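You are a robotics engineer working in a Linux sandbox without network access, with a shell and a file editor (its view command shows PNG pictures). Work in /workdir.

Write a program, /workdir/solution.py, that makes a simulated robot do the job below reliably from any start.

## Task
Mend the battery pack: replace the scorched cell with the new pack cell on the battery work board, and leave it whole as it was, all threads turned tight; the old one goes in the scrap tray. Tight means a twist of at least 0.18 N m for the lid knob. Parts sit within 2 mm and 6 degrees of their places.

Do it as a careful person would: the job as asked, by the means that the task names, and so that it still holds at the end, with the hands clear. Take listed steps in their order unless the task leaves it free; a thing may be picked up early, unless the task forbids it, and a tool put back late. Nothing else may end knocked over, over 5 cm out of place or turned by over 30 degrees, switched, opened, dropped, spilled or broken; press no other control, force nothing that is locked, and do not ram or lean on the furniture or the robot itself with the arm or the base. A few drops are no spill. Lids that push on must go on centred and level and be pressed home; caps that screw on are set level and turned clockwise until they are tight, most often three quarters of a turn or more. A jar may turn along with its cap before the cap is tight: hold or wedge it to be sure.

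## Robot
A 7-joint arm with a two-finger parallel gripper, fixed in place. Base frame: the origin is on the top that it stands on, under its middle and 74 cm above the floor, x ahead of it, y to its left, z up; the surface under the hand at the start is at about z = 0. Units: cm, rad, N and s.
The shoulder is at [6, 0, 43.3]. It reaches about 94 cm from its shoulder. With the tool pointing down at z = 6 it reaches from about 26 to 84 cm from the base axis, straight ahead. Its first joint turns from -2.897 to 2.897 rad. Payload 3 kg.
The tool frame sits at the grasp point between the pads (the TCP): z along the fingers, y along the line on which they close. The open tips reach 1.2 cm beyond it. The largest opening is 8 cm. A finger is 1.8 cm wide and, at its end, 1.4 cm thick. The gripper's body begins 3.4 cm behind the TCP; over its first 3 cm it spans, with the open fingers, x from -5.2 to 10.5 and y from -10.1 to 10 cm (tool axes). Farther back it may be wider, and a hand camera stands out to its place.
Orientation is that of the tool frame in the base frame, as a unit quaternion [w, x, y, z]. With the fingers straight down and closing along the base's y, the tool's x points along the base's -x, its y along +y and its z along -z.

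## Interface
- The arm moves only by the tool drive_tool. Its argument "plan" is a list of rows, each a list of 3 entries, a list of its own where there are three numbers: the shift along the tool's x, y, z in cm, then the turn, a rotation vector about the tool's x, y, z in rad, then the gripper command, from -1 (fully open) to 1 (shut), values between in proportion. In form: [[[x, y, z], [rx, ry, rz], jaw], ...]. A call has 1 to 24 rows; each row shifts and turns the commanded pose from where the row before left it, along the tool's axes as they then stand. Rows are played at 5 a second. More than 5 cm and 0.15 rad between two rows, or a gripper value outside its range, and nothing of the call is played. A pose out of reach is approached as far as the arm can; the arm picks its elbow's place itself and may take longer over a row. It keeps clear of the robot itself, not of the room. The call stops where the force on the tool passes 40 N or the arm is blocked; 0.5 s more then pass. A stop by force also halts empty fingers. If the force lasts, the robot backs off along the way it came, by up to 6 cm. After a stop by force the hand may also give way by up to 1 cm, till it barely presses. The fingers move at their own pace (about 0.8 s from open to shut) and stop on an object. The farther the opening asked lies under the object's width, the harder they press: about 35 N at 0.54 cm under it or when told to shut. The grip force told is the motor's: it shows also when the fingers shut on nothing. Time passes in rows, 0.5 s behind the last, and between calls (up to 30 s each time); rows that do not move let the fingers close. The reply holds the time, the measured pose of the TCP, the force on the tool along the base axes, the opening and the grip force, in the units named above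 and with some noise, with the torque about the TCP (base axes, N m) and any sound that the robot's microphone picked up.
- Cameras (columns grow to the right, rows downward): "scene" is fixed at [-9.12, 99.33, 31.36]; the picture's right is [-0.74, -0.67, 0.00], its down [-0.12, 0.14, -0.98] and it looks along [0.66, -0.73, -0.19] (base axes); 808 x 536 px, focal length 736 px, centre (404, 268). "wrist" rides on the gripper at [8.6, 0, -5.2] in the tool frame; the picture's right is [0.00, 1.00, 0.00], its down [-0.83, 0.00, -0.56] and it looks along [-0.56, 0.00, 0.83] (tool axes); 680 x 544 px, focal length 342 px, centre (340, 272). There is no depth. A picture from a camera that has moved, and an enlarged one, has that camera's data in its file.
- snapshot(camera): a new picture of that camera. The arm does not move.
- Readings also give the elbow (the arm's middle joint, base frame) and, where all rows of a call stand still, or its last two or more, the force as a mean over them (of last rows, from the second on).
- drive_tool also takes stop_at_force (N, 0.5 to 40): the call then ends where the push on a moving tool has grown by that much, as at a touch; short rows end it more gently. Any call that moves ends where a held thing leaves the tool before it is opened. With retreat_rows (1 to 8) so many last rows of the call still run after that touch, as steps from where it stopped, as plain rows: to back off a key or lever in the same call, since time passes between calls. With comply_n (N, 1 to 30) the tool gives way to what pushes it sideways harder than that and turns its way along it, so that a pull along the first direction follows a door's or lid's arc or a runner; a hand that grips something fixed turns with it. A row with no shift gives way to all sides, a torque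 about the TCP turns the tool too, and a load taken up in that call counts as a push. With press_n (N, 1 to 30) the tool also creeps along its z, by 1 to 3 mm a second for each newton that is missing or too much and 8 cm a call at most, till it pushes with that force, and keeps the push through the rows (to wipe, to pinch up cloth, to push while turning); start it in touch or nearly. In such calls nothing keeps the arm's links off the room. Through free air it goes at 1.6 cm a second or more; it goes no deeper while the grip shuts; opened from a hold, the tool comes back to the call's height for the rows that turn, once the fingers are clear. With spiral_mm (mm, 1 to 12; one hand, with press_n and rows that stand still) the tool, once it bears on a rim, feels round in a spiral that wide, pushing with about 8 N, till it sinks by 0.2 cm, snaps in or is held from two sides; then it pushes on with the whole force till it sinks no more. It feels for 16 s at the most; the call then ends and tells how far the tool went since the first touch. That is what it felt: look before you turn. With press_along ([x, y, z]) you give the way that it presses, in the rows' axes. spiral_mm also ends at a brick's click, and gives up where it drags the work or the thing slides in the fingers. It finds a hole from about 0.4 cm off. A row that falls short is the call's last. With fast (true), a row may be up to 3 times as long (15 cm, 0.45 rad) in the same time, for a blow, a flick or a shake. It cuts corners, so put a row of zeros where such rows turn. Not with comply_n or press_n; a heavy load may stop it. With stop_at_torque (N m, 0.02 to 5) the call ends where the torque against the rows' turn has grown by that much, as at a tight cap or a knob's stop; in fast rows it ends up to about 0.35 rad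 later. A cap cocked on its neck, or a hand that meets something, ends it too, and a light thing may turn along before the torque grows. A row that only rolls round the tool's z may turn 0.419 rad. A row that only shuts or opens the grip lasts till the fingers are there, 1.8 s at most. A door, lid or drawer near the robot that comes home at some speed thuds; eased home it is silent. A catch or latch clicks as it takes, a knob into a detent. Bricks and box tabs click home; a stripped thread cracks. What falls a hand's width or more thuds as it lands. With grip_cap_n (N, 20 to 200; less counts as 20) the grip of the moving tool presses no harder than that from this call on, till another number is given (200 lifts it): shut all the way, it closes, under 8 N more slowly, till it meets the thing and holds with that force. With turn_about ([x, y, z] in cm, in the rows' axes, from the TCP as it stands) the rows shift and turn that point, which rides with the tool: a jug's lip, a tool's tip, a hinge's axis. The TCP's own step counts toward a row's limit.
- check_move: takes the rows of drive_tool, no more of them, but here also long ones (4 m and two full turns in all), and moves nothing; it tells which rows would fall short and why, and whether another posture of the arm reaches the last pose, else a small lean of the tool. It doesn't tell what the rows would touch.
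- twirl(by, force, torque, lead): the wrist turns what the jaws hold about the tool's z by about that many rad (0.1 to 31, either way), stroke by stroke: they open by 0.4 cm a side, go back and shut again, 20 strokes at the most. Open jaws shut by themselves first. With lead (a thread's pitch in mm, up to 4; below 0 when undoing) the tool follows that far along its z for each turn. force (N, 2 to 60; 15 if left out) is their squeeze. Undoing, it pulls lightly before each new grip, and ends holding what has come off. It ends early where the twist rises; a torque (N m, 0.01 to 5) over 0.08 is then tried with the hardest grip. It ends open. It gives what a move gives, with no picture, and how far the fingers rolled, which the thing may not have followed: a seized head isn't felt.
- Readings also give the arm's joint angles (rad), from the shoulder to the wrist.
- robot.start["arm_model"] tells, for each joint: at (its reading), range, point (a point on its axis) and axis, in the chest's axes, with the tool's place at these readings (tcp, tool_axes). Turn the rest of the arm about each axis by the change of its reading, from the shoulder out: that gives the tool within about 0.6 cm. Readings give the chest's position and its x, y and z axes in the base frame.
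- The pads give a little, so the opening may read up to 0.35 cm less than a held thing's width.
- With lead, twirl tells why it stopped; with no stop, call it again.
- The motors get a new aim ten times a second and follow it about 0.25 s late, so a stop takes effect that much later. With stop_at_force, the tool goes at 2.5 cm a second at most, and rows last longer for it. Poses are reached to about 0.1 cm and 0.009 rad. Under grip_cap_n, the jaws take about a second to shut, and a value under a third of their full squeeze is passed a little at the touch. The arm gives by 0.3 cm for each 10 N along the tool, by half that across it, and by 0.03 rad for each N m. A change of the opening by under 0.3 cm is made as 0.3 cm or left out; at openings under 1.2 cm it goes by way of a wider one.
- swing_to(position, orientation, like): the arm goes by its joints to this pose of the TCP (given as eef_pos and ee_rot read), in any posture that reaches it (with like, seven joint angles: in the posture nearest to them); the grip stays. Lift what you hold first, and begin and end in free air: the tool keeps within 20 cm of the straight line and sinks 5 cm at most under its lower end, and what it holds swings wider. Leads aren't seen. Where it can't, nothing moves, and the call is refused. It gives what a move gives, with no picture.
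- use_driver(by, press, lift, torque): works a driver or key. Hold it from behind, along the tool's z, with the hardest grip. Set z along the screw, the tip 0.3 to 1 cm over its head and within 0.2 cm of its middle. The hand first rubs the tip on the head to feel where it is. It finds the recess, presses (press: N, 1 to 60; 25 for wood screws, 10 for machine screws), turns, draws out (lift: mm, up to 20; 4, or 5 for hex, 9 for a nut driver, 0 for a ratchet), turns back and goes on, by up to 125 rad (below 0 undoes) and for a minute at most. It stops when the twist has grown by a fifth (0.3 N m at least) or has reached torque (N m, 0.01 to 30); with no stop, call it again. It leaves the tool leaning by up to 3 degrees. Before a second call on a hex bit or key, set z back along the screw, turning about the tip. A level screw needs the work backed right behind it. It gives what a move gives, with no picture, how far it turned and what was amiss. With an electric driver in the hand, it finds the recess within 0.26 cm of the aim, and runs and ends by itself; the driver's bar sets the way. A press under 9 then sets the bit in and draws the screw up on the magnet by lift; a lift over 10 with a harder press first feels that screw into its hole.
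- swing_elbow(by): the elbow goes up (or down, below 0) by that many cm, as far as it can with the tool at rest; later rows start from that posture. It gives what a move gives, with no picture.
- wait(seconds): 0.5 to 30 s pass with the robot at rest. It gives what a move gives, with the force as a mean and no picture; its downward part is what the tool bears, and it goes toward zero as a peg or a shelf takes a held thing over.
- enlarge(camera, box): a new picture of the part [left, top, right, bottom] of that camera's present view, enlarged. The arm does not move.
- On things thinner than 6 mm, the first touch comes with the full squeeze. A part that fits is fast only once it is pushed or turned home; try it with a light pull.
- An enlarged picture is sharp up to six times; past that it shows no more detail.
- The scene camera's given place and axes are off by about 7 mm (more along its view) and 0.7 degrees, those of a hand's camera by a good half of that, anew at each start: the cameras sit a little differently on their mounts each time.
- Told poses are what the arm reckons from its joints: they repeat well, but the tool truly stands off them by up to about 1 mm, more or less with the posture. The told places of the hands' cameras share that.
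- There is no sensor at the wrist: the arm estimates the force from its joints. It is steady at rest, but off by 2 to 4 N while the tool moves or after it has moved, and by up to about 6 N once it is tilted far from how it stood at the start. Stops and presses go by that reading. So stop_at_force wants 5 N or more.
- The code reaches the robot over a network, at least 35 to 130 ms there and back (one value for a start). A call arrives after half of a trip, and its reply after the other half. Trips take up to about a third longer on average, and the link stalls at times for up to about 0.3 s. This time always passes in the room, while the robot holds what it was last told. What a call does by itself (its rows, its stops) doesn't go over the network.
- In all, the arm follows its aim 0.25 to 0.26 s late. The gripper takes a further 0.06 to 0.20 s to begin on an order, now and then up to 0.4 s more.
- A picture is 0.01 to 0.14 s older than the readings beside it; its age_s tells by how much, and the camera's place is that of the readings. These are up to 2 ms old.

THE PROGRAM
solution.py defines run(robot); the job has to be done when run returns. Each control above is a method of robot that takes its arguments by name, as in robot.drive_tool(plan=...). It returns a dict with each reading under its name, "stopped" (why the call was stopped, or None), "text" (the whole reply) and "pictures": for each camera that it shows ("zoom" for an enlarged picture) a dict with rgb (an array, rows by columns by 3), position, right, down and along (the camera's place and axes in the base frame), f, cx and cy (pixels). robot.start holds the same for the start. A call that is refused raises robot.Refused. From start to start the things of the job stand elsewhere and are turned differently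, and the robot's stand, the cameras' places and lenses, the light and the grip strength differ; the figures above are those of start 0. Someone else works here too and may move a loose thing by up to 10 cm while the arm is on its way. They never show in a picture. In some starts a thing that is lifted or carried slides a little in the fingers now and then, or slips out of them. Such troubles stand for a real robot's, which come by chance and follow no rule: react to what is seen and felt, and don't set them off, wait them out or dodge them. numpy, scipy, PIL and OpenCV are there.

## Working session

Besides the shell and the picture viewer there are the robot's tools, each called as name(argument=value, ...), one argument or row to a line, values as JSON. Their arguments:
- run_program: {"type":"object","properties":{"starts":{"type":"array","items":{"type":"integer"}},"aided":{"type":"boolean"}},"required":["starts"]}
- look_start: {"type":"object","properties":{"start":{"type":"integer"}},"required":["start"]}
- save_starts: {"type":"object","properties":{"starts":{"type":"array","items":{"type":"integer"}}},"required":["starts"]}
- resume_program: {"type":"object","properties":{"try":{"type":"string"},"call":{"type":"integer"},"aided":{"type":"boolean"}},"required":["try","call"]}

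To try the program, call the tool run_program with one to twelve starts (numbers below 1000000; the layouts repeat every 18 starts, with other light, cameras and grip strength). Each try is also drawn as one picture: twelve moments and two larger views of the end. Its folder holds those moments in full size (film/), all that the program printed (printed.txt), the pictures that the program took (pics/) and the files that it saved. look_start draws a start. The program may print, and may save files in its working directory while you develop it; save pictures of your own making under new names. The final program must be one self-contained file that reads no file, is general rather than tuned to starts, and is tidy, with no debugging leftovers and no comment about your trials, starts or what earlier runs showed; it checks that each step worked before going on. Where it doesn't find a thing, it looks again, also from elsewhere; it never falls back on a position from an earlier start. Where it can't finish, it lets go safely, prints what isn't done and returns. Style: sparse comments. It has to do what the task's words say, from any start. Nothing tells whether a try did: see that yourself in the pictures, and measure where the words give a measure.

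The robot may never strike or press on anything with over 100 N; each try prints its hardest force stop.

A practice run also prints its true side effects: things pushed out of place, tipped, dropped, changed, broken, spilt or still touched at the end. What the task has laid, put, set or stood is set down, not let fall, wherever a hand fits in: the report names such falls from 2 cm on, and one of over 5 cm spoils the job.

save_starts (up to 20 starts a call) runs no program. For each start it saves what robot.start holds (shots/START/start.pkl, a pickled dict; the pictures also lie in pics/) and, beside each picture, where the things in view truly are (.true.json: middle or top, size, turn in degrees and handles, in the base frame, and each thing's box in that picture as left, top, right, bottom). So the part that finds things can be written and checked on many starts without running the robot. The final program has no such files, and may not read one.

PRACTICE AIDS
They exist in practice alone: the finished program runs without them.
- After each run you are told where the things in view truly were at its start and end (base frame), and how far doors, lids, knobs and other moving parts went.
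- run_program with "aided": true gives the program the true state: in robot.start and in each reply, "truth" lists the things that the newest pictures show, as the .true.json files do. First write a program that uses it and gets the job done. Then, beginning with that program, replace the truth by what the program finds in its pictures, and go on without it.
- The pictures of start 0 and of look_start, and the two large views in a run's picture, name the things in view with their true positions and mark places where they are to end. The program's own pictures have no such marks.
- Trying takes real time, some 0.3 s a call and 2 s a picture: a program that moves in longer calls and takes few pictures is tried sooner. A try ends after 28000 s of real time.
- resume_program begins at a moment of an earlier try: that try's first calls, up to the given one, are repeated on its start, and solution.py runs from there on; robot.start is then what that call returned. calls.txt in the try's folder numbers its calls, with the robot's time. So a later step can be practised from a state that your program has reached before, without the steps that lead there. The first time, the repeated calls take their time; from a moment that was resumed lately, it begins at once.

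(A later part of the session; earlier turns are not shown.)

```bash
cd /workdir && cat src/c_arm.py src/d_world.py
```

```text
# Moving

DOWN = pitch(np.pi)
SHOULDER, WRIST = np.array([6, 0, 43.3]), np.array([0, 0, -21])


class Trouble(Exception):
    """The job cannot go on."""


class Lost(Exception):
    """The held part has left the fingers."""


def upright(p, yaw):
    return flat(*p, yaw) @ DOWN


def mid_heading(p):
    """The tool's heading at p with the last joint in the middle of its range."""
    return np.arctan2(p[1], p[0] - SHOULDER[0]) + .785


def leans(tool):
    return tool[2, 2] > -.955


def posture(tool):
    """With the elbow up: the reach from shoulder to wrist, the wrist's bend and the last joint's turn from its middle."""
    to_hand = apply(tool, WRIST) - SHOULDER
    forearm = to_hand * [1, 1, 0]
    for _ in range(4 if leans(tool) else 1):
        spoke = unit(forearm @ tool[:3, :2])
        to_wrist = to_hand - 8.8 * tool[:3, :2] @ spoke
        reach = norm(to_wrist)
        slope = np.arcsin(to_wrist[2] / reach) - np.arccos(min((reach ** 2 + 476) / (78.6 * reach), 1)) - .21
        forearm = np.r_[unit(to_wrist[:2]) * np.cos(slope), np.sin(slope)]
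    bend = np.arctan2(forearm @ tool[:3, :2] @ spoke, forearm @ tool[:3, 2])
    return reach, bend, wrap(np.arctan2(-spoke[1], -spoke[0]) - .785)


def wrist_turn(tool):
    return posture(tool)[2]


def straightened(tool):
    """The upright pose from which the wrist bends into a leaning one without turning its last joint."""
    p = [*apply(tool, WRIST)[:2], tool[2, 3]]
    return upright(p, mid_heading(p) + wrist_turn(tool)) if leans(tool) else tool


def awkwardness(tool):
    """How hard a pose is for the arm; infinite where it is out of reach."""
    reach, bend, turn = posture(tool)
    swing = abs(wrap(heading(tool) - mid_heading(apply(tool, WRIST)) - turn)) if leans(tool) else 0
    if not (24 < reach < 70 and bend > (.15 + .1 * swing if leans(tool) else -.45) and abs(turn) < 2.72 and swing < 2.1):
        return np.inf
    return .03 * turn ** 2 + .1 * max(reach - 66, 0) + .2 * swing ** 2


def reachable(tool):
    return np.isfinite(awkwardness(tool))


def glide(start, goal, step):
    """Poses from start to goal, eased at both ends, the way round that the wrist can turn."""
    yaws = heading(start), heading(goal)
    turn = wrap(yaws[1] - yaws[0])
    turn += TURN * np.round((wrist_turn(goal) - wrist_turn(start) - turn) / TURN)
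    lean = flat(yaw=-yaws[0]) @ frame(R=start[:3, :3])
    bend = untwist(flat(yaw=-yaws[1]) @ frame(R=goal[:3, :3]) @ inv(lean))
    shift = goal[:3, 3] - start[:3, 3]
    rows = max(norm(shift) / step, (abs(turn) + norm(bend)) / .14)
    count = int(np.ceil(rows)) + (2 if rows > 1.5 else 0)
    pace = np.ones(max(count, 1))
    if count > 3:
        pace[[1, -2]], pace[[0, -1]] = .7, .3
    return [flat(*start[:3, 3] + s * shift, yaws[0] + s * turn) @ twist(s * bend) @ lean
            for s in np.cumsum(pace) / pace.sum()]


class Arm:
    def __init__(self, robot):
        self.robot, self.camera, self.holding = robot, Camera(), None
        self.offset, self.jaw, self.reply = np.zeros(6), -1., robot.start
        self.aim = self.reading

    @property
    def reading(self):
        w, x, y, z = self.reply['ee_rot']
        return frame(self.reply['eef_pos'], Rotation.from_quat([x, y, z, w]).as_matrix())

    @property
    def pose(self):
        """The tool's pose, made to agree with the told poses of its camera."""
        T = self.reading
        return frame(T[:3, 3] + self.offset[:3], (twist(self.offset) @ T)[:3, :3])

    @property
    def opening(self):
        return self.reply['grip_width']

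    def look(self):
        view = View(self.robot.snapshot(camera='wrist')['pictures']['wrist'], self.camera, self.opening)
        offset = untwist(view.tool @ inv(self.reading))
        offset[:3] = view.tool[:3, 3] - self.reading[:3, 3]
        self.offset += (offset - self.offset) * (.4 if self.offset.any() else 1)
        return view

    def zoom(self, view, p):
        """An enlarged picture round the point p of the present view."""
        corner = np.clip(view.project(p) - [75, 60], 0, np.array(view.raw.shape[1::-1]) - [150, 120]).astype(int)
        reply = self.robot.enlarge(camera='wrist', box=[*corner.tolist(), *(corner + [150, 120]).tolist()])
        return View(reply['pictures']['zoom'], self.camera)

    def play(self, rows, **options):
        """Plays rows of shift and turn; False where the arm stopped short."""
        for offset in range(0, len(rows), 24):
            start, plan = self.aim, []
            for row in rows[offset:offset + 24]:
                plan.append([list(map(float, row[:3])), list(map(float, row[3:])), self.jaw])
                self.aim = self.aim @ twist(row)
            self.reply = self.robot.drive_tool(plan=plan, **options)
            stopped, here = self.reply['stopped'], self.reading
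            lag = untwist(inv(self.aim) @ here)
            astray = norm(lag[:3]) > 1.2 or norm(lag[3:]) > .1
            if stopped and 'on the row' in self.reply['text'] and 'stop_at_torque' not in options:
                way = unit(self.aim[:3, 3] - start[:3, 3])
                self.aim = frame(start[:3, 3] + way * (way @ (here - start)[:3, 3]), self.aim[:3, :3])
            elif 'press_n' in options:
                self.aim = frame(here[:3, 3], self.aim[:3, :3])
            elif stopped or astray:
                self.aim = here
            if self.holding and (self.opening < self.holding - .5 or 'left the tool' in self.reply['text']):
                self.holding = None
                raise Lost
            if stopped or astray:
                return False
        return True

    def follow(self, poses, **options):
        rows, aim = [], self.aim
        for pose in poses:
            step = untwist(inv(aim) @ pose)
            rows.append(np.r_[step[:3].round(2), step[3:].round(3)])
            aim = aim @ twist(rows[-1])
        return self.play(rows, **options)

    def raise_elbow(self):
        if abs(self.reply['joint angles'][4]) > .25:
            with suppress(self.robot.Refused):
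                self.reply = self.robot.swing_elbow(by=30)
            self.resync()

    def resync(self):
        lag = untwist(inv(self.aim) @ self.reading)
        if norm(lag[:3]) > .3 or norm(lag[3:]) > .025:
            self.aim = self.reading

    def go(self, *goals, step=4., **options):
        poses = [self.aim]
        for goal in goals:
            if not np.allclose(goal, poses[-1], atol=2e-3):
                poses += glide(poses[-1], goal, step)
        return self.follow(poses[1:], **options)

    def rise(self, height, step=1., **options):
        return self.go(flat(z=height) @ self.aim, step=step, **options)

    def settle(self, goal, point=(0, 0, 0), turn=False, within=.03):
        """Corrects the aim till a point of the tool, and if asked its heading, are where they are at goal."""
        for _ in range(7):
            here = apply(self.pose, point)
            miss, yaw = apply(goal, point) - here, turn * wrap(heading(goal) - heading(self.pose))
            if norm(miss[:2]) < within and abs(miss[2]) < .08 and abs(yaw) < within / 10:
                return
            miss = .75 * miss * min(1, .5 / norm(miss))
            self.follow([flat(*here + miss, .75 * yaw) @ flat(*-here) @ self.aim])

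    def roll(self, angle, rise=0., rate=.41, **options):
        """Rolls the tool counter-clockwise as seen from above."""
        count = int(np.ceil(abs(angle) / rate))
        marks = np.linspace(0, 1, count + 1)[:, None] * [0, 0, -rise, 0, 0, -angle]
        return self.play(np.diff(np.c_[marks[:, :3].round(2), marks[:, 3:].round(3)], axis=0), **options)

    def stay(self, rows=1, **options):
        return self.play(np.zeros((rows, 6)), **options)

    def open(self, width):
        self.holding, jaw = None, float(np.clip(1 - width / 4, -1, 1))
        if jaw != self.jaw:
            self.jaw = jaw
            self.stay()

    def close(self, **options):
        self.jaw = 1.
        self.stay(2, **options)
        return self.opening


def hand_boxes(opening):
    """The hand as boxes in the tool frame."""
    half = opening / 2
    boxes = [[[-2.5, -10.1, -5], [2.5, 10.1, -3.4]], [[-3.2, -10.4, -11], [3.2, 10.4, -5]],
             [[-5.2, -1.7, -11], [0, 1.7, -4.6]], [[7.4, -1.6, -9], [10.5, 1.6, -4.6]],
             [[0, -1.6, -11], [11.8, 1.6, -6.2]], [[-8, -8, -32], [8, 8, -11]]]
    for inner, outer, x, back, tip in ((0, 1.45, .92, -1, 1.2), (.3, 2.8, 1.1, -3.4, -1)):
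        boxes += [[[-x, half + inner, back], [x, half + outer, tip]], [[-x, -half - outer, back], [x, -half - inner, tip]]]
    return np.array(boxes)


def lowest(T, boxes):
    """The height of each box, given in the frame T, above the table."""
    return apply(T, boxes.mean(1))[:, 2] - (boxes[:, 1] - boxes[:, 0]) @ np.abs(T[2, :3]) / 2


class Space:
    """The table and what stands on it."""

    def __init__(self, points):
        self.points = points.astype(np.float32)

    def gaps(self, T, boxes):
        """How far each box, given in the frame T, is from the nearest thing."""
        centres, halves = boxes.mean(1), (boxes[:, 1] - boxes[:, 0]) / 2
        world, extents = apply(T, centres), halves @ np.abs(T[:3, :3]).T
        gaps = lowest(T, boxes)
        around = ((self.points > (world - extents).min(0) - 3) & (self.points < (world + extents).max(0) + 3)).all(1)
        if around.any():
            local = apply(inv(T), self.points[around])
            outside = np.maximum(np.abs(local - centres[:, None]) - halves[:, None], 0)
            gaps = np.minimum(gaps, np.sqrt((outside ** 2).sum(2).min(1)))
        return np.minimum(gaps, 3)

    def cost(self, tool, opening):
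        """How cramped and awkward a pose of the hand is; infinite where it does not fit."""
        cost = awkwardness(tool)
        if np.isinf(cost):
            return cost
        gaps = self.gaps(tool, hand_boxes(opening))
        return cost + np.exp(-gaps / .6).sum() if gaps.min() > .17 else np.inf


# Knowing what stands where

GRID_X, GRID_Y = np.arange(-45, 45.1), np.arange(-22, 15.1)
TALL, FAINT_OUTLINE = 12., .05


class Observer:
    """Keeps track of the things on the bench and moves the hand among them."""

    def __init__(self, robot):
        self.robot, self.arm = robot, Arm(robot)
        self.bench, self.case = Body(BENCH), Body(CASE)
        self.tray, self.lid = Body(TRAY, name='scrap tray'), Body(LID, name='lid')
        self.contact, self.new = Body(CONTACT, name='contact board'), Body(CELL, name='new cell')
        self.old, self.cells = Body(OLD_CELL, name='scorched cell'), []
        self.knobs = [Body(KNOB, name=f'{which} lid knob') for which in ('first', 'second')]
        self.held = self.grip = self.ground = None

    def things(self, *without):
        bodies = (self.bench, self.case, self.tray, self.lid, self.contact, self.new, self.old, *self.cells, *self.knobs)
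        return [body for body in bodies if body.T is not None and body not in (self.held, *without)]

    def space(self, *without):
        points = [apply(body.T, body.shape.skin) for body in self.things(*without)]
        return Space(np.vstack([apply(self.bench.T, LEAFLET), *points]))

    def local(self, P):
        return apply(inv(self.bench.T), P)

    def in_tray(self, p):
        return self.tray.T is not None and (np.abs(apply(inv(self.tray.T), p)[:2]) < [5.4, 3.9]).all()

    def level(self, p):
        """The height of what a thing at p would rest on."""
        if self.in_tray(p):
            return self.tray.T[2, 3] + TRAY_FLOOR
        x, y, _ = self.local(p)
        return BOARD_TOP if abs(x) < 29 and abs(y - 5) < 10 else 0.

    def in_work_area(self, p):
        x, y, _ = self.local(p)
        return abs(x) < 55 and -30 < y < (15.3 if abs(x) < 26 else 24)

    def seat(self, x, z):
        return self.case.T @ flat(x, 0, z)

    def travel(self, goal):
        """Goes up, across and down to goal, as low as leaves room; False where something is in the way down."""
        arm, space = self.arm, self.space()
        arm.resync()
        boxes, step = hand_boxes(arm.opening), 2.5 if self.held else 3.5

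        def room(tool):
            gap = space.gaps(tool, boxes).min()
            return min(gap, space.gaps(tool @ self.grip, self.held.shape.boxes).min()) if self.held else gap

        margin = min(1.2, max(.45, min(room(arm.aim), room(goal)) - .05))
        for z in np.arange(max(arm.aim[2, 3], goal[2, 3]), 46):
            start, end = (frame([*T[:2, 3], z], T[:3, :3]) for T in (arm.aim, goal))
            way = [start, straightened(start), straightened(end), end]
            if all(room(tool) > margin for a, b in zip(way, way[1:]) for tool in [a, *glide(a, b, .8)]):
                break
        else:
            raise Trouble('there is no free way for the hand')
        low = flat(z=np.clip(TALL, goal[2, 3], z) - goal[2, 3]) @ goal
        through = arm.go(*way[:3], step=step)
        if through:
            arm.raise_elbow()
        if not (through and arm.go(end, low, step=step)):
            raise Trouble('the arm did not get through')
        if arm.go(goal, step=.5, stop_at_force=14):
            return True
        arm.go(low, step=1.2)
        return False

    def view_of(self, p, height, yaw):
        """A picture of the place p from above, facing as nearly along yaw as there is room for."""
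        space = self.space()
        options = product((0, 5, 10, 16), (0, 6, 14), np.arange(-3, 3.1, .5))
        for back, extra, turn in sorted(options, key=lambda option: option[0] + option[1] + 12 * abs(option[2])):
            tool = flat(p[0], p[1], height + extra, yaw + turn) @ flat(-back) @ DOWN
            if reachable(tool) and space.gaps(tool, hand_boxes(8)).min() > 1.5:
                self.travel(tool)
                return self.arm.look()
        raise Trouble('a place cannot be looked at')

    def views_of(self, p, height):
        """Pictures of the place p from three sides."""
        turns = np.array([-2.1, 0, 2.1]) * (1 if wrist_turn(self.arm.aim) < 0 else -1)
        return [self.view_of(p, height, mid_heading(p) + turn) for turn in turns]

    def find_bench(self):
        arm, scene = self.arm, Camera()
        arm.open(8)
        arm.rise(max(38 - arm.aim[2, 3], 0), step=3)
        for attempt in range(8):
            if attempt % 4 == 0:
                score, T = match_bench(View(self.robot.snapshot(camera='scene')['pictures']['scene'], scene), step=1.)
            else:
                azimuth = (attempt % 4 - 2) * .9
                arm.go(flat(yaw=azimuth) @ flat(45, 0, 45) @ DOWN)
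                score, T = match_bench(arm.look(), step=1.)
            tools = [T @ flat(z=38, yaw=yaw) @ DOWN for yaw in (0, np.pi / 2, np.pi)]
            tools = [tool for tool in tools if reachable(tool)]
            if score > .9 and tools and arm.go(min(tools, key=lambda tool: abs(wrist_turn(tool)))):
                view = arm.look()
                balance(view, match_bench(view, T)[1])
                score, T = match_bench(view, T, .3)
                if score > 1.1:
                    self.assume_pack(T)
                    return view
        raise Trouble('the battery pack was not found')

    def assume_pack(self, T):
        self.bench.T = self.case.T = T
        self.lid.T = self.seat(0, LID_SEAT)
        for knob, x in zip(self.knobs, STUDS):
            knob.T = self.seat(x, KNOB_SEAT)

    def measure_pack(self, views):
        """Measures the closed pack and the hand camera's mount together."""
        mount = [.4, .4, .4, .01, .01, .01]
        fit(views, [(knob, [1, 1, 0, 0, 0, 0]) for knob in self.knobs], [self.lid], (1., .7, .5, .3), mount)
        a, b = (knob.T[:2, 3] for knob in self.knobs)
        self.assume_pack(flat(*(a + b) / 2, 0, np.arctan2(*(b - a)[::-1])))
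        for knob in self.knobs:
            self.align_lobes(knob, views)
        loose = [(body, [1, 1, 0, 0, 0, .1]) for body in (*self.knobs, self.lid, self.case)]
        shares = fit(views, loose, [self.bench], (.3, .2, .12, .06), mount)
        return min(shares) > .4 and norm(self.case.T[:3, 3] - self.bench.T[:3, 3]) < .3

    def survey(self):
        """Measures the pack from all round, maps the bench and finds the tray and the new cell."""
        self.arm.camera.fix = np.eye(4)
        views = [self.find_bench()]
        stands = [(-4, -11, 28, np.pi / 2), (4, -1, 21, -np.pi / 2), (-7, 1, 19, 0), (6, -3, 19, np.pi), (0, 0, 16.5, 0)]
        for tool in sorted((self.bench.T @ flat(*stand) @ DOWN for stand in stands), key=wrist_turn):
            views.append(self.view_of(tool[:3, 3], tool[2, 3], heading(tool)))
        if not self.measure_pack(views):
            return False
        self.contact.T = self.seat(0, CONTACT_SEAT)
        self.cells = [Body(CELL, self.seat(x, CELL_SEAT)) for x in SLOTS]
        self.map_ground(views)
        self.search(self.tray, views)
        self.search(self.new, views)
        return True

    def map_ground(self, views):
        """Notes, on a grid round the pack, the height of bare table and bare board."""
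        x, y = np.meshgrid(GRID_X, GRID_Y)
        on_board = (np.abs(x) < 29) & (np.abs(y - 5) < 10)
        self.ground = np.full(x.shape, np.nan)
        for colour, z, where in (('wood', 0, ~on_board), ('board', BOARD_TOP, on_board)):
            for view in views:
                image = cv2.GaussianBlur(share(cv2.blur(view.rgb, (3, 3)), colour) * view.clear(), (0, 0), 1.5)
                self.ground[where & (view.plan(image, self.bench.T @ flat(z=z), GRID_X, GRID_Y) > .7)] = z

    def footprint(self, body, margin):
        """The cells of the grid that lie within margin of a thing."""
        cells = (self.local(apply(body.T, body.shape.corners))[:, :2] - [GRID_X[0], GRID_Y[0]]).round().astype(np.int32)
        mask = cv2.fillConvexPoly(np.zeros(self.ground.shape, np.uint8), cv2.convexHull(cells), 1)
        return cv2.dilate(mask, cv2.getStructuringElement(cv2.MORPH_ELLIPSE, (2 * margin + 1,) * 2)) > 0

    def align_lobes(self, knob, views):
        trials = []
        for yaw in np.arange(-2, 2) * TURN / 32:
            trial = Body(KNOB, knob.T @ flat(yaw=yaw))
            quality = fit(views, [(trial, [.3, .3, 0, 0, 0, .1])], self.things(knob), (.3, .12, .06))[0]
            trials.append((quality, trial.T))
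        quality, knob.T = max(trials, key=first)
        return quality

    def measure(self, body, views, reach=.5):
        """Corrects the pose of a resting thing; False, with the pose kept, where it is not seen there."""
        before = body.T
        slack = [1, 1, 0, 0, 0, .3 * (body.shape.order < 9 or abs(body.T[2, 2]) < .9)]
        quality = fit(views, [(body, slack, flat(*body.middle))], self.things(body), (reach, reach / 2, .12, .06))[0]
        if body.shape is KNOB and abs(body.T[2, 2]) > .9:
            quality = self.align_lobes(body, views)
        if quality < .45:
            body.T = before
        return quality >= .45

    def resting(self, shape, T):
        """The nearest pose in which a thing lies flat on the ground."""
        middle, up = apply(T, shape.middle), T[2, :3]
        sides = lift(circle(1., 16)[1::2] if shape is KNOB else circle(1., 4), 0)
        if shape.order > 8:
            T = T @ flat(yaw=np.arctan2(up[1], up[0]))
            up = T[2, :3]
        rest = max([*sides, [0, 0, 1], [0, 0, -1]], key=lambda rest: up @ rest)
        turn = unit(np.cross(rest, up)) * np.arccos(min(up @ rest, 1))
        return shape.standing(shape.posed(middle, T @ twist([0, 0, 0, *turn])), self.level(middle))

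    def rough_poses(self, shape, views):
        """Resting and leaning poses whose silhouettes agree with the patches of the shape's colour, best first."""
        patches, found = [Patches(view, shape, self.things()) for view in views], ([], [])
        for p, view in whereabouts(patches, shape, self.level, self.in_work_area)[:3]:
            nearest = sorted(patches, key=lambda own: norm(own.view.project(p) - own.view.centre) / 40
                             + norm(own.view.T[:3, 3] - p))[:3]
            for leaning, group in enumerate(attitudes(shape)):
                for attitude in group:
                    trial = Body(shape, shape.posed(p, attitude))
                    for _ in range(0 if leaning else 2):
                        height = apply(shape.standing(trial.T, self.level(trial.middle)), shape.middle)[2]
                        trial.T = shape.posed(view.on_level(view.project(p), height)[0], attitude)
                    agreement = overlay(nearest, trial, 1 if leaning else 1e-3)
                    if agreement > .3 and self.in_work_area(trial.middle):
                        found[leaning].append((agreement, trial.T))
        return [sorted(group, key=first, reverse=True) for group in found]

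    def recognise(self, shape, views, last=None):
        """The pose of a missing thing in the views, however it lies, or None."""
        others, trials = self.things(), []
        reaches = (min(.4 * shape.radius, 1), .5, .25, .12, .06)
        phases = [flat(yaw=yaw) for yaw in np.arange(3 if shape is KNOB else 1) * TURN / 24]

        def refine(T, leaning, agreement):
            trial = Body(shape, T if leaning else self.resting(shape, T))
            if leaning:
                loose = trial, [1, 1, 1, .2, .2, .3 * (shape.order < 9)], T @ flat(*shape.middle)
            else:
                loose = trial, [1, 1, 0, 0, 0, .3 * (shape.order < 9 or abs(T[2, 2]) < .7)], flat(*trial.middle)
            trials.append((agreement * fit(views, [loose], others, reaches)[0] * (1 if leaning else 1.2), trial.T))
            return trial.T

        for leaning, group in enumerate(self.rough_poses(shape, views)):
            for (agreement, T), phase in product(group[:2], phases):
                for start in [T] if shape is TRAY else [T, Body(shape, T).turned_over()]:
                    found = refine(start @ phase, leaning, agreement)
                    corners = apply(found, shape.corners)
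                    if leaning and corners[:, 2].min() < self.level(corners.mean(0)) + .6:
                        refine(found, False, agreement)
        if last is not None:
            refine(last, True, .7)
        score, T = max(trials, key=first, default=(0, None))
        return T if score > .25 else None

    def look_closely(self, shape, T):
        top = apply(T, shape.corners)[:, 2].max()
        return self.recognise(shape, self.views_of(apply(T, shape.middle), np.clip(top + 7, 17, 24)), T)

    def search(self, body, views=()):
        """Finds a thing in the views or where it was last, or else looks for it all over the bench."""
        shape, last, body.T = body.shape, body.T, None
        T = self.recognise(shape, views) if views else self.look_closely(shape, last)
        along, views = heading(self.bench.T), []
        stands = [(apply(self.bench.T, [x, y, 0]), 28, along + quarters * np.pi / 2) for x, y, quarters in
                  ((0, -13, 1), (-24, -13, 1), (-18, 2, 2), (0, 3, -1), (18, 2, 0), (24, -13, 1), (-10, 4, 0), (10, 4, 2),
                   (-38, 0, 0), (38, 0, 2))]
        if last is not None:
            stands = [(apply(last, shape.middle), 28, heading(self.arm.aim) + turn) for turn in (0, 2.5)] + stands
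        while T is None:
            if not stands:
                raise Trouble(f'the {body.name} was not found')
            views.append(self.view_of(*stands.pop(0)))
            resting, leaning = self.rough_poses(shape, views[-2:])
            for _, rough in (resting or leaning)[:1]:
                T = self.look_closely(shape, rough)
        body.T = T
        if last is not None and shape.order == 1 and T[:3, 0] @ last[:3, 0] < 0:
            body.T = T @ flat(yaw=np.pi)
        if shape.order > 8:
            if T[2, 2] < -.7:
                body.T = body.turned_over()
            body.T = body.T @ flat(yaw=np.arctan2(body.T[2, 1], body.T[2, 0]))
        if shape is CELL:
            self.find_plus_end(body)

    def find_plus_end(self, cell):
        """Turns a cell's frame so that z points to the end with the button."""
        outlines = []
        for z, way in ((CELL_LENGTH, 1), (0, -1)):
            end, axis, outline = apply(cell.T, [0, 0, z]), way * cell.T[:3, 2], FAINT_OUTLINE
            if axis[2] > -.4:
                yaw = heading(self.arm.aim) if axis[2] > .9 else np.arctan2(-axis[1], -axis[0])
                view = self.view_of(end + 5 * axis, end[2] + 7, yaw)
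                self.measure(cell, [view])
                face = cell.T @ flat(z=z)
                if in_sight(view, view.clear(), apply(face, lift(circle(.5), 0)), self.things(cell)).all():
                    outline = button_outline(self.arm.zoom(view, face[:3, 3]), face)
            outlines.append(outline)
        if outlines[1] > outlines[0]:
            cell.T = cell.turned_over()

    def inspect_case(self):
        """Looks along the pack with an empty hand and measures where the case now stands."""
        for attempt in range(3):
            yaws = heading(self.case.T) + np.array([0, np.pi])
            yaw = min(yaws, key=lambda yaw: abs(wrap(yaw - heading(self.arm.aim))))
            view = self.view_of(self.case.T[:3, 3], 16.5 + 3 * attempt, yaw + attempt * np.pi / 2)
            if self.measure(self.case, [view], .3 + .3 * attempt):
                return view
        raise Trouble('the case is not where it was')
```

```bash
cd /workdir && cat src/e_hand.py src/f_job.py
```

```text
# Taking things and setting them down

SPARE = 1.4
LEANS = (0, .26, -.26, .52, -.52, .79, -.79, 1.05, -1.05)
PAD_SPOTS = ((0, 0), (0, .4), (0, .7), (.35, .87), (-.35, .87), (.6, .62), (-.6, .62))


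def usual_grasps(shape):
    """Ways to hold an upright part: a cost and the tool's pose in the part's frame."""
    turns = [np.pi / 8] if shape is KNOB else [0] if shape.order > 1 else [0, np.pi]
    leans = (0, .2, -.2, .35, .5) if shape is OLD_CELL else (0,)
    return [(rank + 3 * abs(lean), flat(z=z, yaw=turn) @ pitch(lean) @ DOWN)
            for (rank, z), turn, lean in product(enumerate(shape.holds), turns, leans)]


def ways_to_right(shape, T):
    """Ways to take a part however it lies and to set it down turned about the line on which the fingers close.

    Each gives a cost, the quarter turns then left to do, the grasp, its width and the pose in which to let go.
    """
    T = shape.standing(T, 0)
    own, ways = Space(apply(T, shape.skin)), {}
    falls = shape.order < 9
    for number, (spin, (pinch, width)) in enumerate(product(shape.variants(np.eye(4)), shape.pinches)):
        pinch, boxes = spin @ pinch, hand_boxes(width + .5)
        line, point = (T @ pinch)[:3, 1], (T @ pinch)[:3, 3]
        if abs(line[2]) > (.72 if shape.order == 1 else .4):
            continue
        rests = [pitch(quarter * np.pi / 2) @ inv(pinch) for quarter in range(4)]
        releases = [(shape.turns_from_upright(rest), abs(short), shape.standing(pitch(short) @ rest, 0))
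                    for rest in rests if shape.turns_from_upright(rest) is not None
                    for short in ((0, .26, -.26) if falls else (0,))]
        down = unit(line * line[2] - [0, 0, 1])
        for side, lean, (aside, back) in product((1, -1) if shape.order == 1 else (1,), LEANS, PAD_SPOTS):
            tool = frame(point, np.c_[np.cross(side * line, down), side * line, down]) @ pitch(lean) @ flat(aside, 0, -back)
            if own.gaps(tool, boxes).min() < .19:
                continue
            grasp = inv(T) @ tool
            cost = abs(aside) + back + abs(lean) + 4 * abs(line[2]) + .1 * norm(pinch[:3, 3] - shape.middle)
            for turns, short, release in releases:
                hover = max(.25 - lowest(release @ grasp, boxes).min(), 0)
                if hover <= 1.6 * falls and (release @ grasp)[2, 2] < -.45:
                    total = cost + 8 * turns + 3 * hover + 4 * short + np.arccos(-(release @ grasp)[2, 2].clip(-1, 1)) ** 2
                    way, key = (total, turns, grasp, width, flat(z=hover) @ release), (number, side, lean, turns)
                    ways[key] = min(ways.get(key, way), way, key=first)
    return sorted(ways.values(), key=first)


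class Handler(Observer):
    """Takes things, watches them in the fingers and sets them down."""

    def __init__(self, robot):
        super().__init__(robot)
        self.seen_grip = self.grip_quality = None

    def free_places(self, body, release=np.eye(4)):
        """Poses, each with a cost, at which a part can be let go in that attitude: in the tray or on bare ground."""
        shape, yaws = body.shape, np.arange(8) * TURN / 8
        release = flat(*-apply(release, shape.middle)[:2]) @ release
        if body is self.old:
            room = [4.9, 3.4] - np.abs(apply(release, shape.corners)[:, :2]).max()
            return [(.3 * np.hypot(x, y), self.tray.T @ flat(*room * [x, y], TRAY_FLOOR, yaw) @ release)
                    for x, y, yaw in product(np.linspace(-1, 1, 5), (-1, 0, 1), yaws)]
        taken = np.any([self.footprint(other, 6 if other in (self.new, self.tray) else 3)
                        for other in self.things(body, self.bench)], 0)
        spots = []
        for yaw, z in product(yaws, (0, BOARD_TOP)):
            outline = self.footprint(Body(shape, self.bench.T @ flat(yaw=yaw) @ release), 1)
            bare = cv2.erode(np.uint8((self.ground == z) & ~taken), np.uint8(outline), borderValue=0,
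                             anchor=(-int(GRID_X[0]), -int(GRID_Y[0])))
            spots += [(GRID_X[j], GRID_Y[i], z, yaw) for i, j in np.argwhere(bare)]
        spots = np.reshape(spots, (-1, 4))
        costs = .05 * norm(spots[:, :2] - self.local(body.middle)[:2], axis=1) + .15 * np.maximum(spots[:, 1] - 4, 0)
        thinned = np.unique((np.linspace(0, 1, min(len(spots), 400), endpoint=False) ** 3 * len(spots)).astype(int))
        return [(costs[i], self.bench.T @ flat(*spots[i]) @ release) for i in np.argsort(costs, kind='stable')[thinned]]

    def ranked(self, space, poses, grasps, width):
        """Poses of a part with their costs, best first, where the hand has room for each of the grasps."""
        now = wrist_turn(self.arm.aim)
        options = [(cost + sum(space.cost(T @ grasp, width + SPARE) for grasp in grasps)
                    + .1 * abs(wrist_turn(T @ grasps[0]) - now), T) for cost, T in poses]
        return sorted((option for option in options if np.isfinite(option[0])), key=first)

    def pick(self, body, goals=None):
        """Tries to take a part upright, so that it can be put at one of the goals; gives that goal, or None."""
        shape, space, options = body.shape, self.space(body), []
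        for cost, grasp in usual_grasps(shape) if tilt(body.T) < .35 else ():
            starts = self.ranked(space, [(cost, T) for T in shape.variants(body.T, 24)], [grasp], shape.width)
            ends = self.ranked(space, goals, [grasp], shape.width) if starts and goals else starts
            if ends:
                options.append((starts[0][0] + ends[0][0], starts[0][1], grasp, ends[0][1]))
        if options:
            _, body.T, grasp, goal = min(options, key=first)
            return goal if self.take(body, grasp, shape.width) else None
        if not self.rearrange(body):
            self.search(body)
        return None

    def rearrange(self, body):
        """Sets down a part that lies badly nearer to upright, or else where that can be done; False if there is no way."""
        ways, space, rest = ways_to_right(body.shape, body.T), self.space(), self.space(body)
        options = [(cost + space.cost(body.T @ grasp, width + SPARE), turns, grasp, width, release)
                   for cost, turns, grasp, width, release in ways]
        for cost, turns, grasp, width, release in sorted(options, key=first):
            if np.isinf(cost):
                break
            grasps = [grasp, ways[0][2]] if turns > ways[0][1] else [grasp]
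            for _, goal in self.ranked(rest, self.free_places(body, release), grasps, width)[:1]:
                if self.take(body, grasp, width) and not self.set_down(goal):
                    self.park(release)
                return True
        return False

    def take(self, body, grasp, width):
        """Goes to a part, grips it and draws it up clear of what is round it."""
        arm, planned = self.arm, body.T
        arm.open(width + SPARE)
        if not (self.travel(planned @ grasp @ flat(z=-5)) and self.measure(body, [arm.look()])):
            self.search(body)
            return False
        tool = body.T @ grasp
        if norm(body.T[:3, 3] - planned[:3, 3]) > .6 or self.space(body).gaps(tool, hand_boxes(width + SPARE)).min() < .08:
            return False
        if arm.go(tool @ flat(z=-2.5), tool, step=.6, stop_at_force=10):
            arm.settle(tool, turn=body.shape.order == 1, within=.03 if body.middle[2] > 5 else .08)
            if self.seize(body, width):
                self.draw_out()
                return True
        self.let_go(width)
        self.search(body)
        return False

    def seize(self, body, width):
        """Shuts the fingers on a resting part and notes how it sits in them."""
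        arm = self.arm
        if abs(arm.close() - width) > .3:
            return False
        view = arm.look()
        line = view.tool[:3, 1]
        body.T = rough = flat(*line * (line @ (view.tool[:3, 3] - body.middle))) @ body.T
        if body.shape is KNOB and tilt(body.T) < .3:
            self.align_lobes(body, [view])
        roll = .015 * (body.shape.order > 8 and tilt(body.T) < .3)
        slack = [.2, .1, 0, roll, roll, 0 if roll else .05]
        quality = fit([view], [(body, slack, flat(*view.tool[:3, 3], heading(view.tool)))], self.things(body), (.3, .15, .06))[0]
        if quality < .3 or norm(body.T[:3, 3] - rough[:3, 3]) > .5:
            body.T = rough
        self.held, self.grip, arm.holding = body, inv(view.tool) @ body.T, arm.opening
        self.grip_quality, self.seen_grip = self.fit_grip(view, self.grip)
        return True

    def draw_out(self):
        space, body = self.space(), self.held
        clear = (z for z in np.arange(1, 11, .5) if space.gaps(flat(z=z) @ body.T, body.shape.boxes).min() > .7)
        self.arm.rise(next(clear, 11), step=.6)

    def fit_grip(self, view, grip, freedom=1.):
        trial = Body(self.held.shape, view.tool @ grip)
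        slack = freedom * np.array([.5, .05, .5, .02 if trial.shape.order > 8 else .002, .1, .02])
        quality = fit([view], [(trial, slack, view.tool)], (), (.5, .25, .12, .06))[0]
        return quality, inv(view.tool) @ trial.T

    def check_grip(self):
        """Looks whether the held part has slid in the fingers, and notes how it sits then."""
        view = self.arm.look()
        unmoved = max(self.fit_grip(view, grip, 1e-5)[0] for grip in (self.grip, self.seen_grip))
        quality, seen = self.fit_grip(view, self.seen_grip)
        if quality < .7 * self.grip_quality:
            slides = [twist([x, 0, z, 0, angle, 0]) for x, z, angle in product((-.6, 0, .6), (-.2, .4, 1), (-.2, 0, .2))]
            quality, seen = max([(quality, seen), *(self.fit_grip(view, slide @ self.seen_grip) for slide in slides)], key=first)
        if .85 * quality > unmoved and quality > .5 * self.grip_quality:
            self.grip = self.seen_grip = seen
        self.held.T = view.tool @ self.grip
        return view

    def let_go(self, width=None):
        arm = self.arm
        if self.held:
            self.held.T = arm.pose @ self.grip
        self.held = None
        arm.open((width or arm.opening) + SPARE)
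        arm.go(arm.aim @ flat(z=-4.5), step=1.2)

    def set_down(self, goal):
        """Lets the held part down at goal and sees that it stays there; False, still holding it, where that is not free."""
        arm, body, tray = self.arm, self.held, self.tray.T
        arrived = self.travel(flat(z=2.2) @ goal @ inv(self.grip))
        view = self.check_grip()
        if body is self.old:
            if not self.measure(self.tray, [view]):
                self.search(self.tray)
            if not np.allclose(self.tray.T[:2], tray[:2], atol=.3):
                return False
        tool = goal @ inv(self.grip)
        if arrived and arm.go(flat(z=.8) @ tool, step=.6, stop_at_force=12):
            arm.go(flat(z=-.1) @ tool, step=.3, stop_at_force=8)
        if arm.pose[2, 3] > tool[2, 3] + .6:
            arm.rise(2)
            self.ground[self.footprint(Body(body.shape, goal), 2)] = np.nan
            return False
        self.let_go()
        body.T = self.resting(body.shape, body.T)
        if not self.measure(body, [arm.look()]):
            self.search(body)
        return True

    def park(self, release=np.eye(4)):
        body, arm = self.held, self.arm
        for _ in range(4):
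            goals = self.ranked(self.space(), self.free_places(body, release), [inv(self.grip)], arm.opening)
            if goals and self.set_down(goals[0][1]):
                return
        raise Trouble(f'there is no free place for the {body.name}')

    def persist(self, attempt, *args):
        """Repeats an attempt till it succeeds, finding the part again whenever it has slipped."""
        for _ in range(10):
            try:
                if attempt(*args):
                    return
            except Lost:
                body = self.held
                self.let_go(body.shape.width)
                self.search(body)
        raise Trouble('repeated attempts failed')


# The job

STROKE = 5.4
KNOB_LOOSE = KNOB_SEAT + 4 * THREAD


class Mender(Handler):
    def __init__(self, robot):
        super().__init__(robot)
        self.slot = None

    def in_pack(self, part):
        return (np.abs(apply(inv(self.case.T) @ part.T, part.shape.skin)[:, :2]) < [9.5, 3.7]).all(1).any()

    def on_stud(self, part):
        x, y, z = apply(inv(self.case.T), part.T[:3, 3])
        return part.shape is KNOB and np.hypot(abs(x) - STUDS[1], y) < .5 and z > LID_SEAT and tilt(part.T) < .35

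    def fetch(self, part):
        """Tries to get a part into the hand, upright."""
        if not self.on_stud(part):
            return self.pick(part) is not None
        if self.unscrew(part):
            self.draw_out()
        return self.held is part

    def remove(self, part):
        if self.in_pack(part) and self.fetch(part):
            self.park()
        return not self.in_pack(part)

    # Knobs

    def reach_knob(self, knob, turn):
        """Brings the open fingers round a knob on its stud, with the wrist turned so far from its middle."""
        arm = self.arm

        def tool():
            return upright(knob.T[:3, 3] + [0, 0, KNOB.holds[0]], mid_heading(knob.T[:3, 3]) + turn)

        arm.open(KNOB.width + SPARE)
        if self.travel(flat(z=3) @ tool()) and self.measure(knob, [arm.look()]):
            if arm.go(flat(z=1.5) @ tool(), tool(), step=.6, stop_at_force=10):
                arm.settle(tool())
                return True
            arm.rise(3)
        self.search(knob)
        return False

    def grip_knob(self, knob, **options):
        if abs(self.arm.close(**options) - KNOB.width) < .35:
            return True
        self.let_go(KNOB.width)
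        self.search(knob)
        return False

    def turn_knob(self, knob, angle):
        """Turns the gripped knob counter-clockwise, following its thread."""
        rise = min(THREAD * angle / TURN, KNOB_LOOSE + .03 - knob.T[2, 3])
        self.arm.roll(angle, rise)
        knob.T = flat(z=rise) @ knob.T

    def unscrew(self, knob):
        """Turns a knob off its stud and ends holding it."""
        arm = self.arm
        if not self.reach_knob(knob, -STROKE / 2):
            return False
        for _ in range(9):
            if not self.grip_knob(knob):
                return False
            self.turn_knob(knob, STROKE)
            if knob.T[2, 3] > KNOB_LOOSE and self.comes_off(knob):
                return True
            arm.open(KNOB.width + 1.2)
            arm.roll(-STROKE)
        raise Trouble('a lid knob does not come off')

    def comes_off(self, knob):
        """Lifts the gripped knob a little and sees whether the pack stays behind."""
        arm, stud = self.arm, knob.T[:3, 3]
        knob.T = flat(*arm.pose[:2, 3], arm.pose[2, 3] - KNOB.holds[0])
        if not self.seize(knob, KNOB.width):
            return False
        lid, others = Body(LID, self.lid.T), self.things(self.lid)
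        fit([arm.look()], [(lid, [.1, .1, .05, 0, .005, .005])], [*others, knob], (.3, .12, .06))
        before = lid.T
        arm.rise(.5, step=.25)
        view = arm.look()
        knob.T = view.tool @ self.grip
        fit([view], [(lid, [.02, .02, .3, .005, .03, .002])], [*others, knob], (.5, .25, .12, .06))
        if apply(lid.T @ inv(before), stud)[2] - stud[2] < .17:
            return True
        arm.rise(-.5, step=.25)
        knob.T, self.held = flat(*stud), None
        return False

    def screw_on(self, knob, x):
        """Fetches a knob, sets it on its stud and runs it most of the way down."""
        arm = self.arm
        self.inspect_case()
        if not self.fetch(knob):
            return False
        stud = self.seat(x, KNOB_LOOSE)[:3, 3]
        yaw = mid_heading(stud) + STROKE / 2 + wrap(heading(arm.pose @ self.grip) - heading(arm.pose))
        if not self.insert(flat(*stud, yaw), STUD_TOP):
            return False
        axis = flat(*(arm.aim @ self.grip)[:3, 3])
        start = inv(axis) @ arm.aim
        arm.follow([axis @ flat(z=-s * THREAD * STROKE / TURN, yaw=-s * STROKE) @ start for s in np.linspace(0, 1, 41)[1:]])
        self.let_go()
        knob.T = self.seat(x, KNOB_LOOSE - THREAD * STROKE / TURN)
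        if not self.reach_knob(knob, STROKE / 2):
            return False
        for stroke in range(3):
            if stroke:
                arm.roll(-.2)
                arm.roll(STROKE)
                arm.settle(knob.T @ flat(z=KNOB.holds[0]))
            if not self.grip_knob(knob):
                return False
            self.turn_knob(knob, .2 - STROKE)
            arm.open(KNOB.width + 1.2)
        self.let_go(KNOB.width)
        return True

    def tighten(self, knob):
        """Turns a knob till the fingers slide round it, which takes about twice the twist asked for."""
        arm = self.arm
        if not self.reach_knob(knob, STROKE / 2):
            return False
        for _ in range(10):
            if wrist_turn(arm.aim) < -1.5:
                arm.roll(STROKE / 2 - wrist_turn(arm.aim))
            arm.settle(knob.T @ flat(z=KNOB.holds[0]))
            if not self.grip_knob(knob, grip_cap_n=35):
                return False
            if arm.roll(-2 - wrist_turn(arm.aim), 0, .12, stop_at_torque=.3):
                arm.open(KNOB.width + 1.2)
                continue
            self.align_lobes(knob, [arm.look()])
            before = heading(knob.T)
            arm.roll(-.4, 0, .1)
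            arm.stay(3)
            arm.open(KNOB.width + 1.2)
            seen = self.align_lobes(knob, [arm.look()]) > .5
            if seen and -wrap(heading(knob.T) - before + .25, TURN / 8) + .25 < .2:
                self.let_go(KNOB.width)
                return True
        self.let_go(KNOB.width)
        return False

    def fasten(self, knob, x):
        if self.on_stud(knob) and self.tighten(knob) and self.sits(knob, x, KNOB_SEAT):
            return True
        self.persist(self.screw_on, knob, x)
        return False

    # Cells

    def find_scorched(self):
        """Notes the slot whose cell has no white ring."""
        view = self.inspect_case()
        rings = [apply(self.seat(x, CELL_SEAT), lift(circle(.53), 6.45)) for x in SLOTS]
        whiteness = [np.median(sample(view.rgb, view.project(ring)).min(1)) for ring in rings]
        darkest, second = np.argsort(whiteness)[:2]
        if whiteness[darkest] > .5 * whiteness[second]:
            self.view_of(self.case.T[:3, 3], 20, heading(self.arm.aim) + np.pi)
            return False
        self.slot = SLOTS[darkest]
        self.cells = [Body(CELL, self.seat(x, CELL_SEAT)) for x in SLOTS if x != self.slot]
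        self.old.T = self.seat(self.slot, CELL_SEAT)
        return True

    def scrap(self):
        if not self.measure(self.tray, [self.view_of(self.tray.middle, 20, heading(self.arm.aim))]):
            self.search(self.tray)
        if self.pick(self.old, self.free_places(self.old)) is not None:
            self.park()
        return self.in_tray(self.old.middle)

    def renew(self):
        return self.mount(self.new, self.slot, CELL_SEAT, SLOT_RIM)

    # Putting parts in

    def lower_on(self, seat, entry, feel):
        """Lowers the held part to its seat, which it first meets with its foot at the height entry."""
        arm, shape = self.arm, self.held.shape
        tool, depth = seat @ inv(self.grip), entry + .25 - seat[2, 3]
        if not arm.go(flat(z=depth + 1) @ tool, flat(z=depth) @ tool, step=.8, stop_at_force=10):
            return False
        arm.settle(flat(z=depth) @ tool, self.grip[:3, 3], turn=shape.order == 1)

        def left():
            return (arm.pose @ self.grip)[2, 3] - seat[2, 3]

        arm.rise(-left() - .1, step=.3, stop_at_force=9)
        if left() < (.12 if shape is KNOB else .4):
            return True
        if left() > depth - .7:
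            if not feel:
                return False
            arm.stay(10, press_n=8, spiral_mm=2)
        arm.rise(-left() - .1, step=.3, stop_at_force=9)
        return left() < (.3 if shape is KNOB else .4)

    def insert(self, seat, entry):
        """Brings the held part to its seat; where it does not go in, parks it."""
        arm, part = self.arm, self.held
        place, hover = inv(self.case.T) @ seat, max(entry, CONTACT_SEAT) + 1.2 - seat[2, 3]
        aside = flat(y=-2.3 * (part is self.new), z=hover)
        for attempt in range(4):
            if not self.travel(self.case.T @ aside @ place @ inv(self.grip)):
                break
            view = self.check_grip()
            if attempt:
                self.measure(self.case, [view], .3)
            seat = self.case.T @ place
            arm.go(flat(z=hover) @ seat @ inv(self.grip), step=1.5)
            if self.lower_on(seat, entry, attempt > 0):
                return True
            arm.rise(seat[2, 3] + hover - (arm.pose @ self.grip)[2, 3], step=.6)
        self.park()
        return False

    def mount(self, part, x, z, entry):
        self.inspect_case()
        seat = self.pick(part, [(0, T) for T in part.shape.variants(self.seat(x, z))])
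        if seat is None or not self.insert(seat, entry):
            return False
        self.let_go()
        return self.sits(part, x, z)

    def sits(self, part, x, z):
        """Looks along the pack and at its side to see whether a part is in its place, the right way up."""
        shape, views = part.shape, [self.inspect_case()]
        views.append(self.view_of(self.seat(x, 0) @ [0, -6, 0, 1], 16.5, heading(self.case.T) + np.pi / 2))
        part.T = seat = self.seat(x, z)
        if shape is KNOB:
            self.align_lobes(part, views)
        quality = fit(views, [(part, [.3, .3, .3, .03, .03, .03 * (shape.order < 9)])], self.things(part))[0]
        if quality < .55:
            self.search(part)
        elif shape is CELL:
            self.find_plus_end(part)
        raised = (apply(part.T, shape.corners) - apply(seat, shape.corners))[:, 2]
        return norm(part.T[:2, 3] - seat[:2, 3]) < .25 and np.abs(raised).max() < (.25 if shape is KNOB else .35)

    # The whole

    def steps(self):
        """What there is to do, in order: a description, an attempt and its arguments."""
        knobs = list(zip(self.knobs, STUDS))
        return [('find the pack, the new cell and the tray', self.survey),
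                *((f'take off the {part.name}', self.remove, part) for part in (*self.knobs, self.lid, self.contact)),
                ('tell which cell is scorched', self.find_scorched),
                ('put the scorched cell in the tray', self.scrap),
                ('put the new cell in', self.renew),
                ('put back the contact board', self.mount, self.contact, 0, CONTACT_SEAT, STUD_TOP - .2),
                ('put back the lid', self.mount, self.lid, 0, LID_SEAT, STUD_TOP),
                *((f'screw on the {knob.name}', self.screw_on, knob, x) for knob, x in knobs),
                *((f'tighten the {knob.name}', self.fasten, knob, x) for knob, x in (*knobs[::-1], knobs[1]))]

    def withdraw(self):
        """Sets down what is still held and takes the hand away."""
        arm = self.arm
        with suppress(Trouble, Lost, self.robot.Refused):
            if self.held:
                self.park()
        with suppress(Lost, self.robot.Refused):
            if arm.holding:
                arm.rise(-arm.aim[2, 3], step=.5, stop_at_force=8)
        with suppress(self.robot.Refused):
            if arm.jaw == 1:
                self.let_go()
            arm.rise(max(26 - arm.aim[2, 3], 0), step=2)


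def run(robot):
    mender = Mender(robot)
    steps = mender.steps()
    try:
        while steps:
            mender.persist(*steps[0][1:])
            steps.pop(0)
    except (Trouble, robot.Refused) as trouble:
        print(f'Stopped: {trouble}. Not done:', '; '.join(dict.fromkeys(step[0] for step in steps)))
    mender.withdraw()
```

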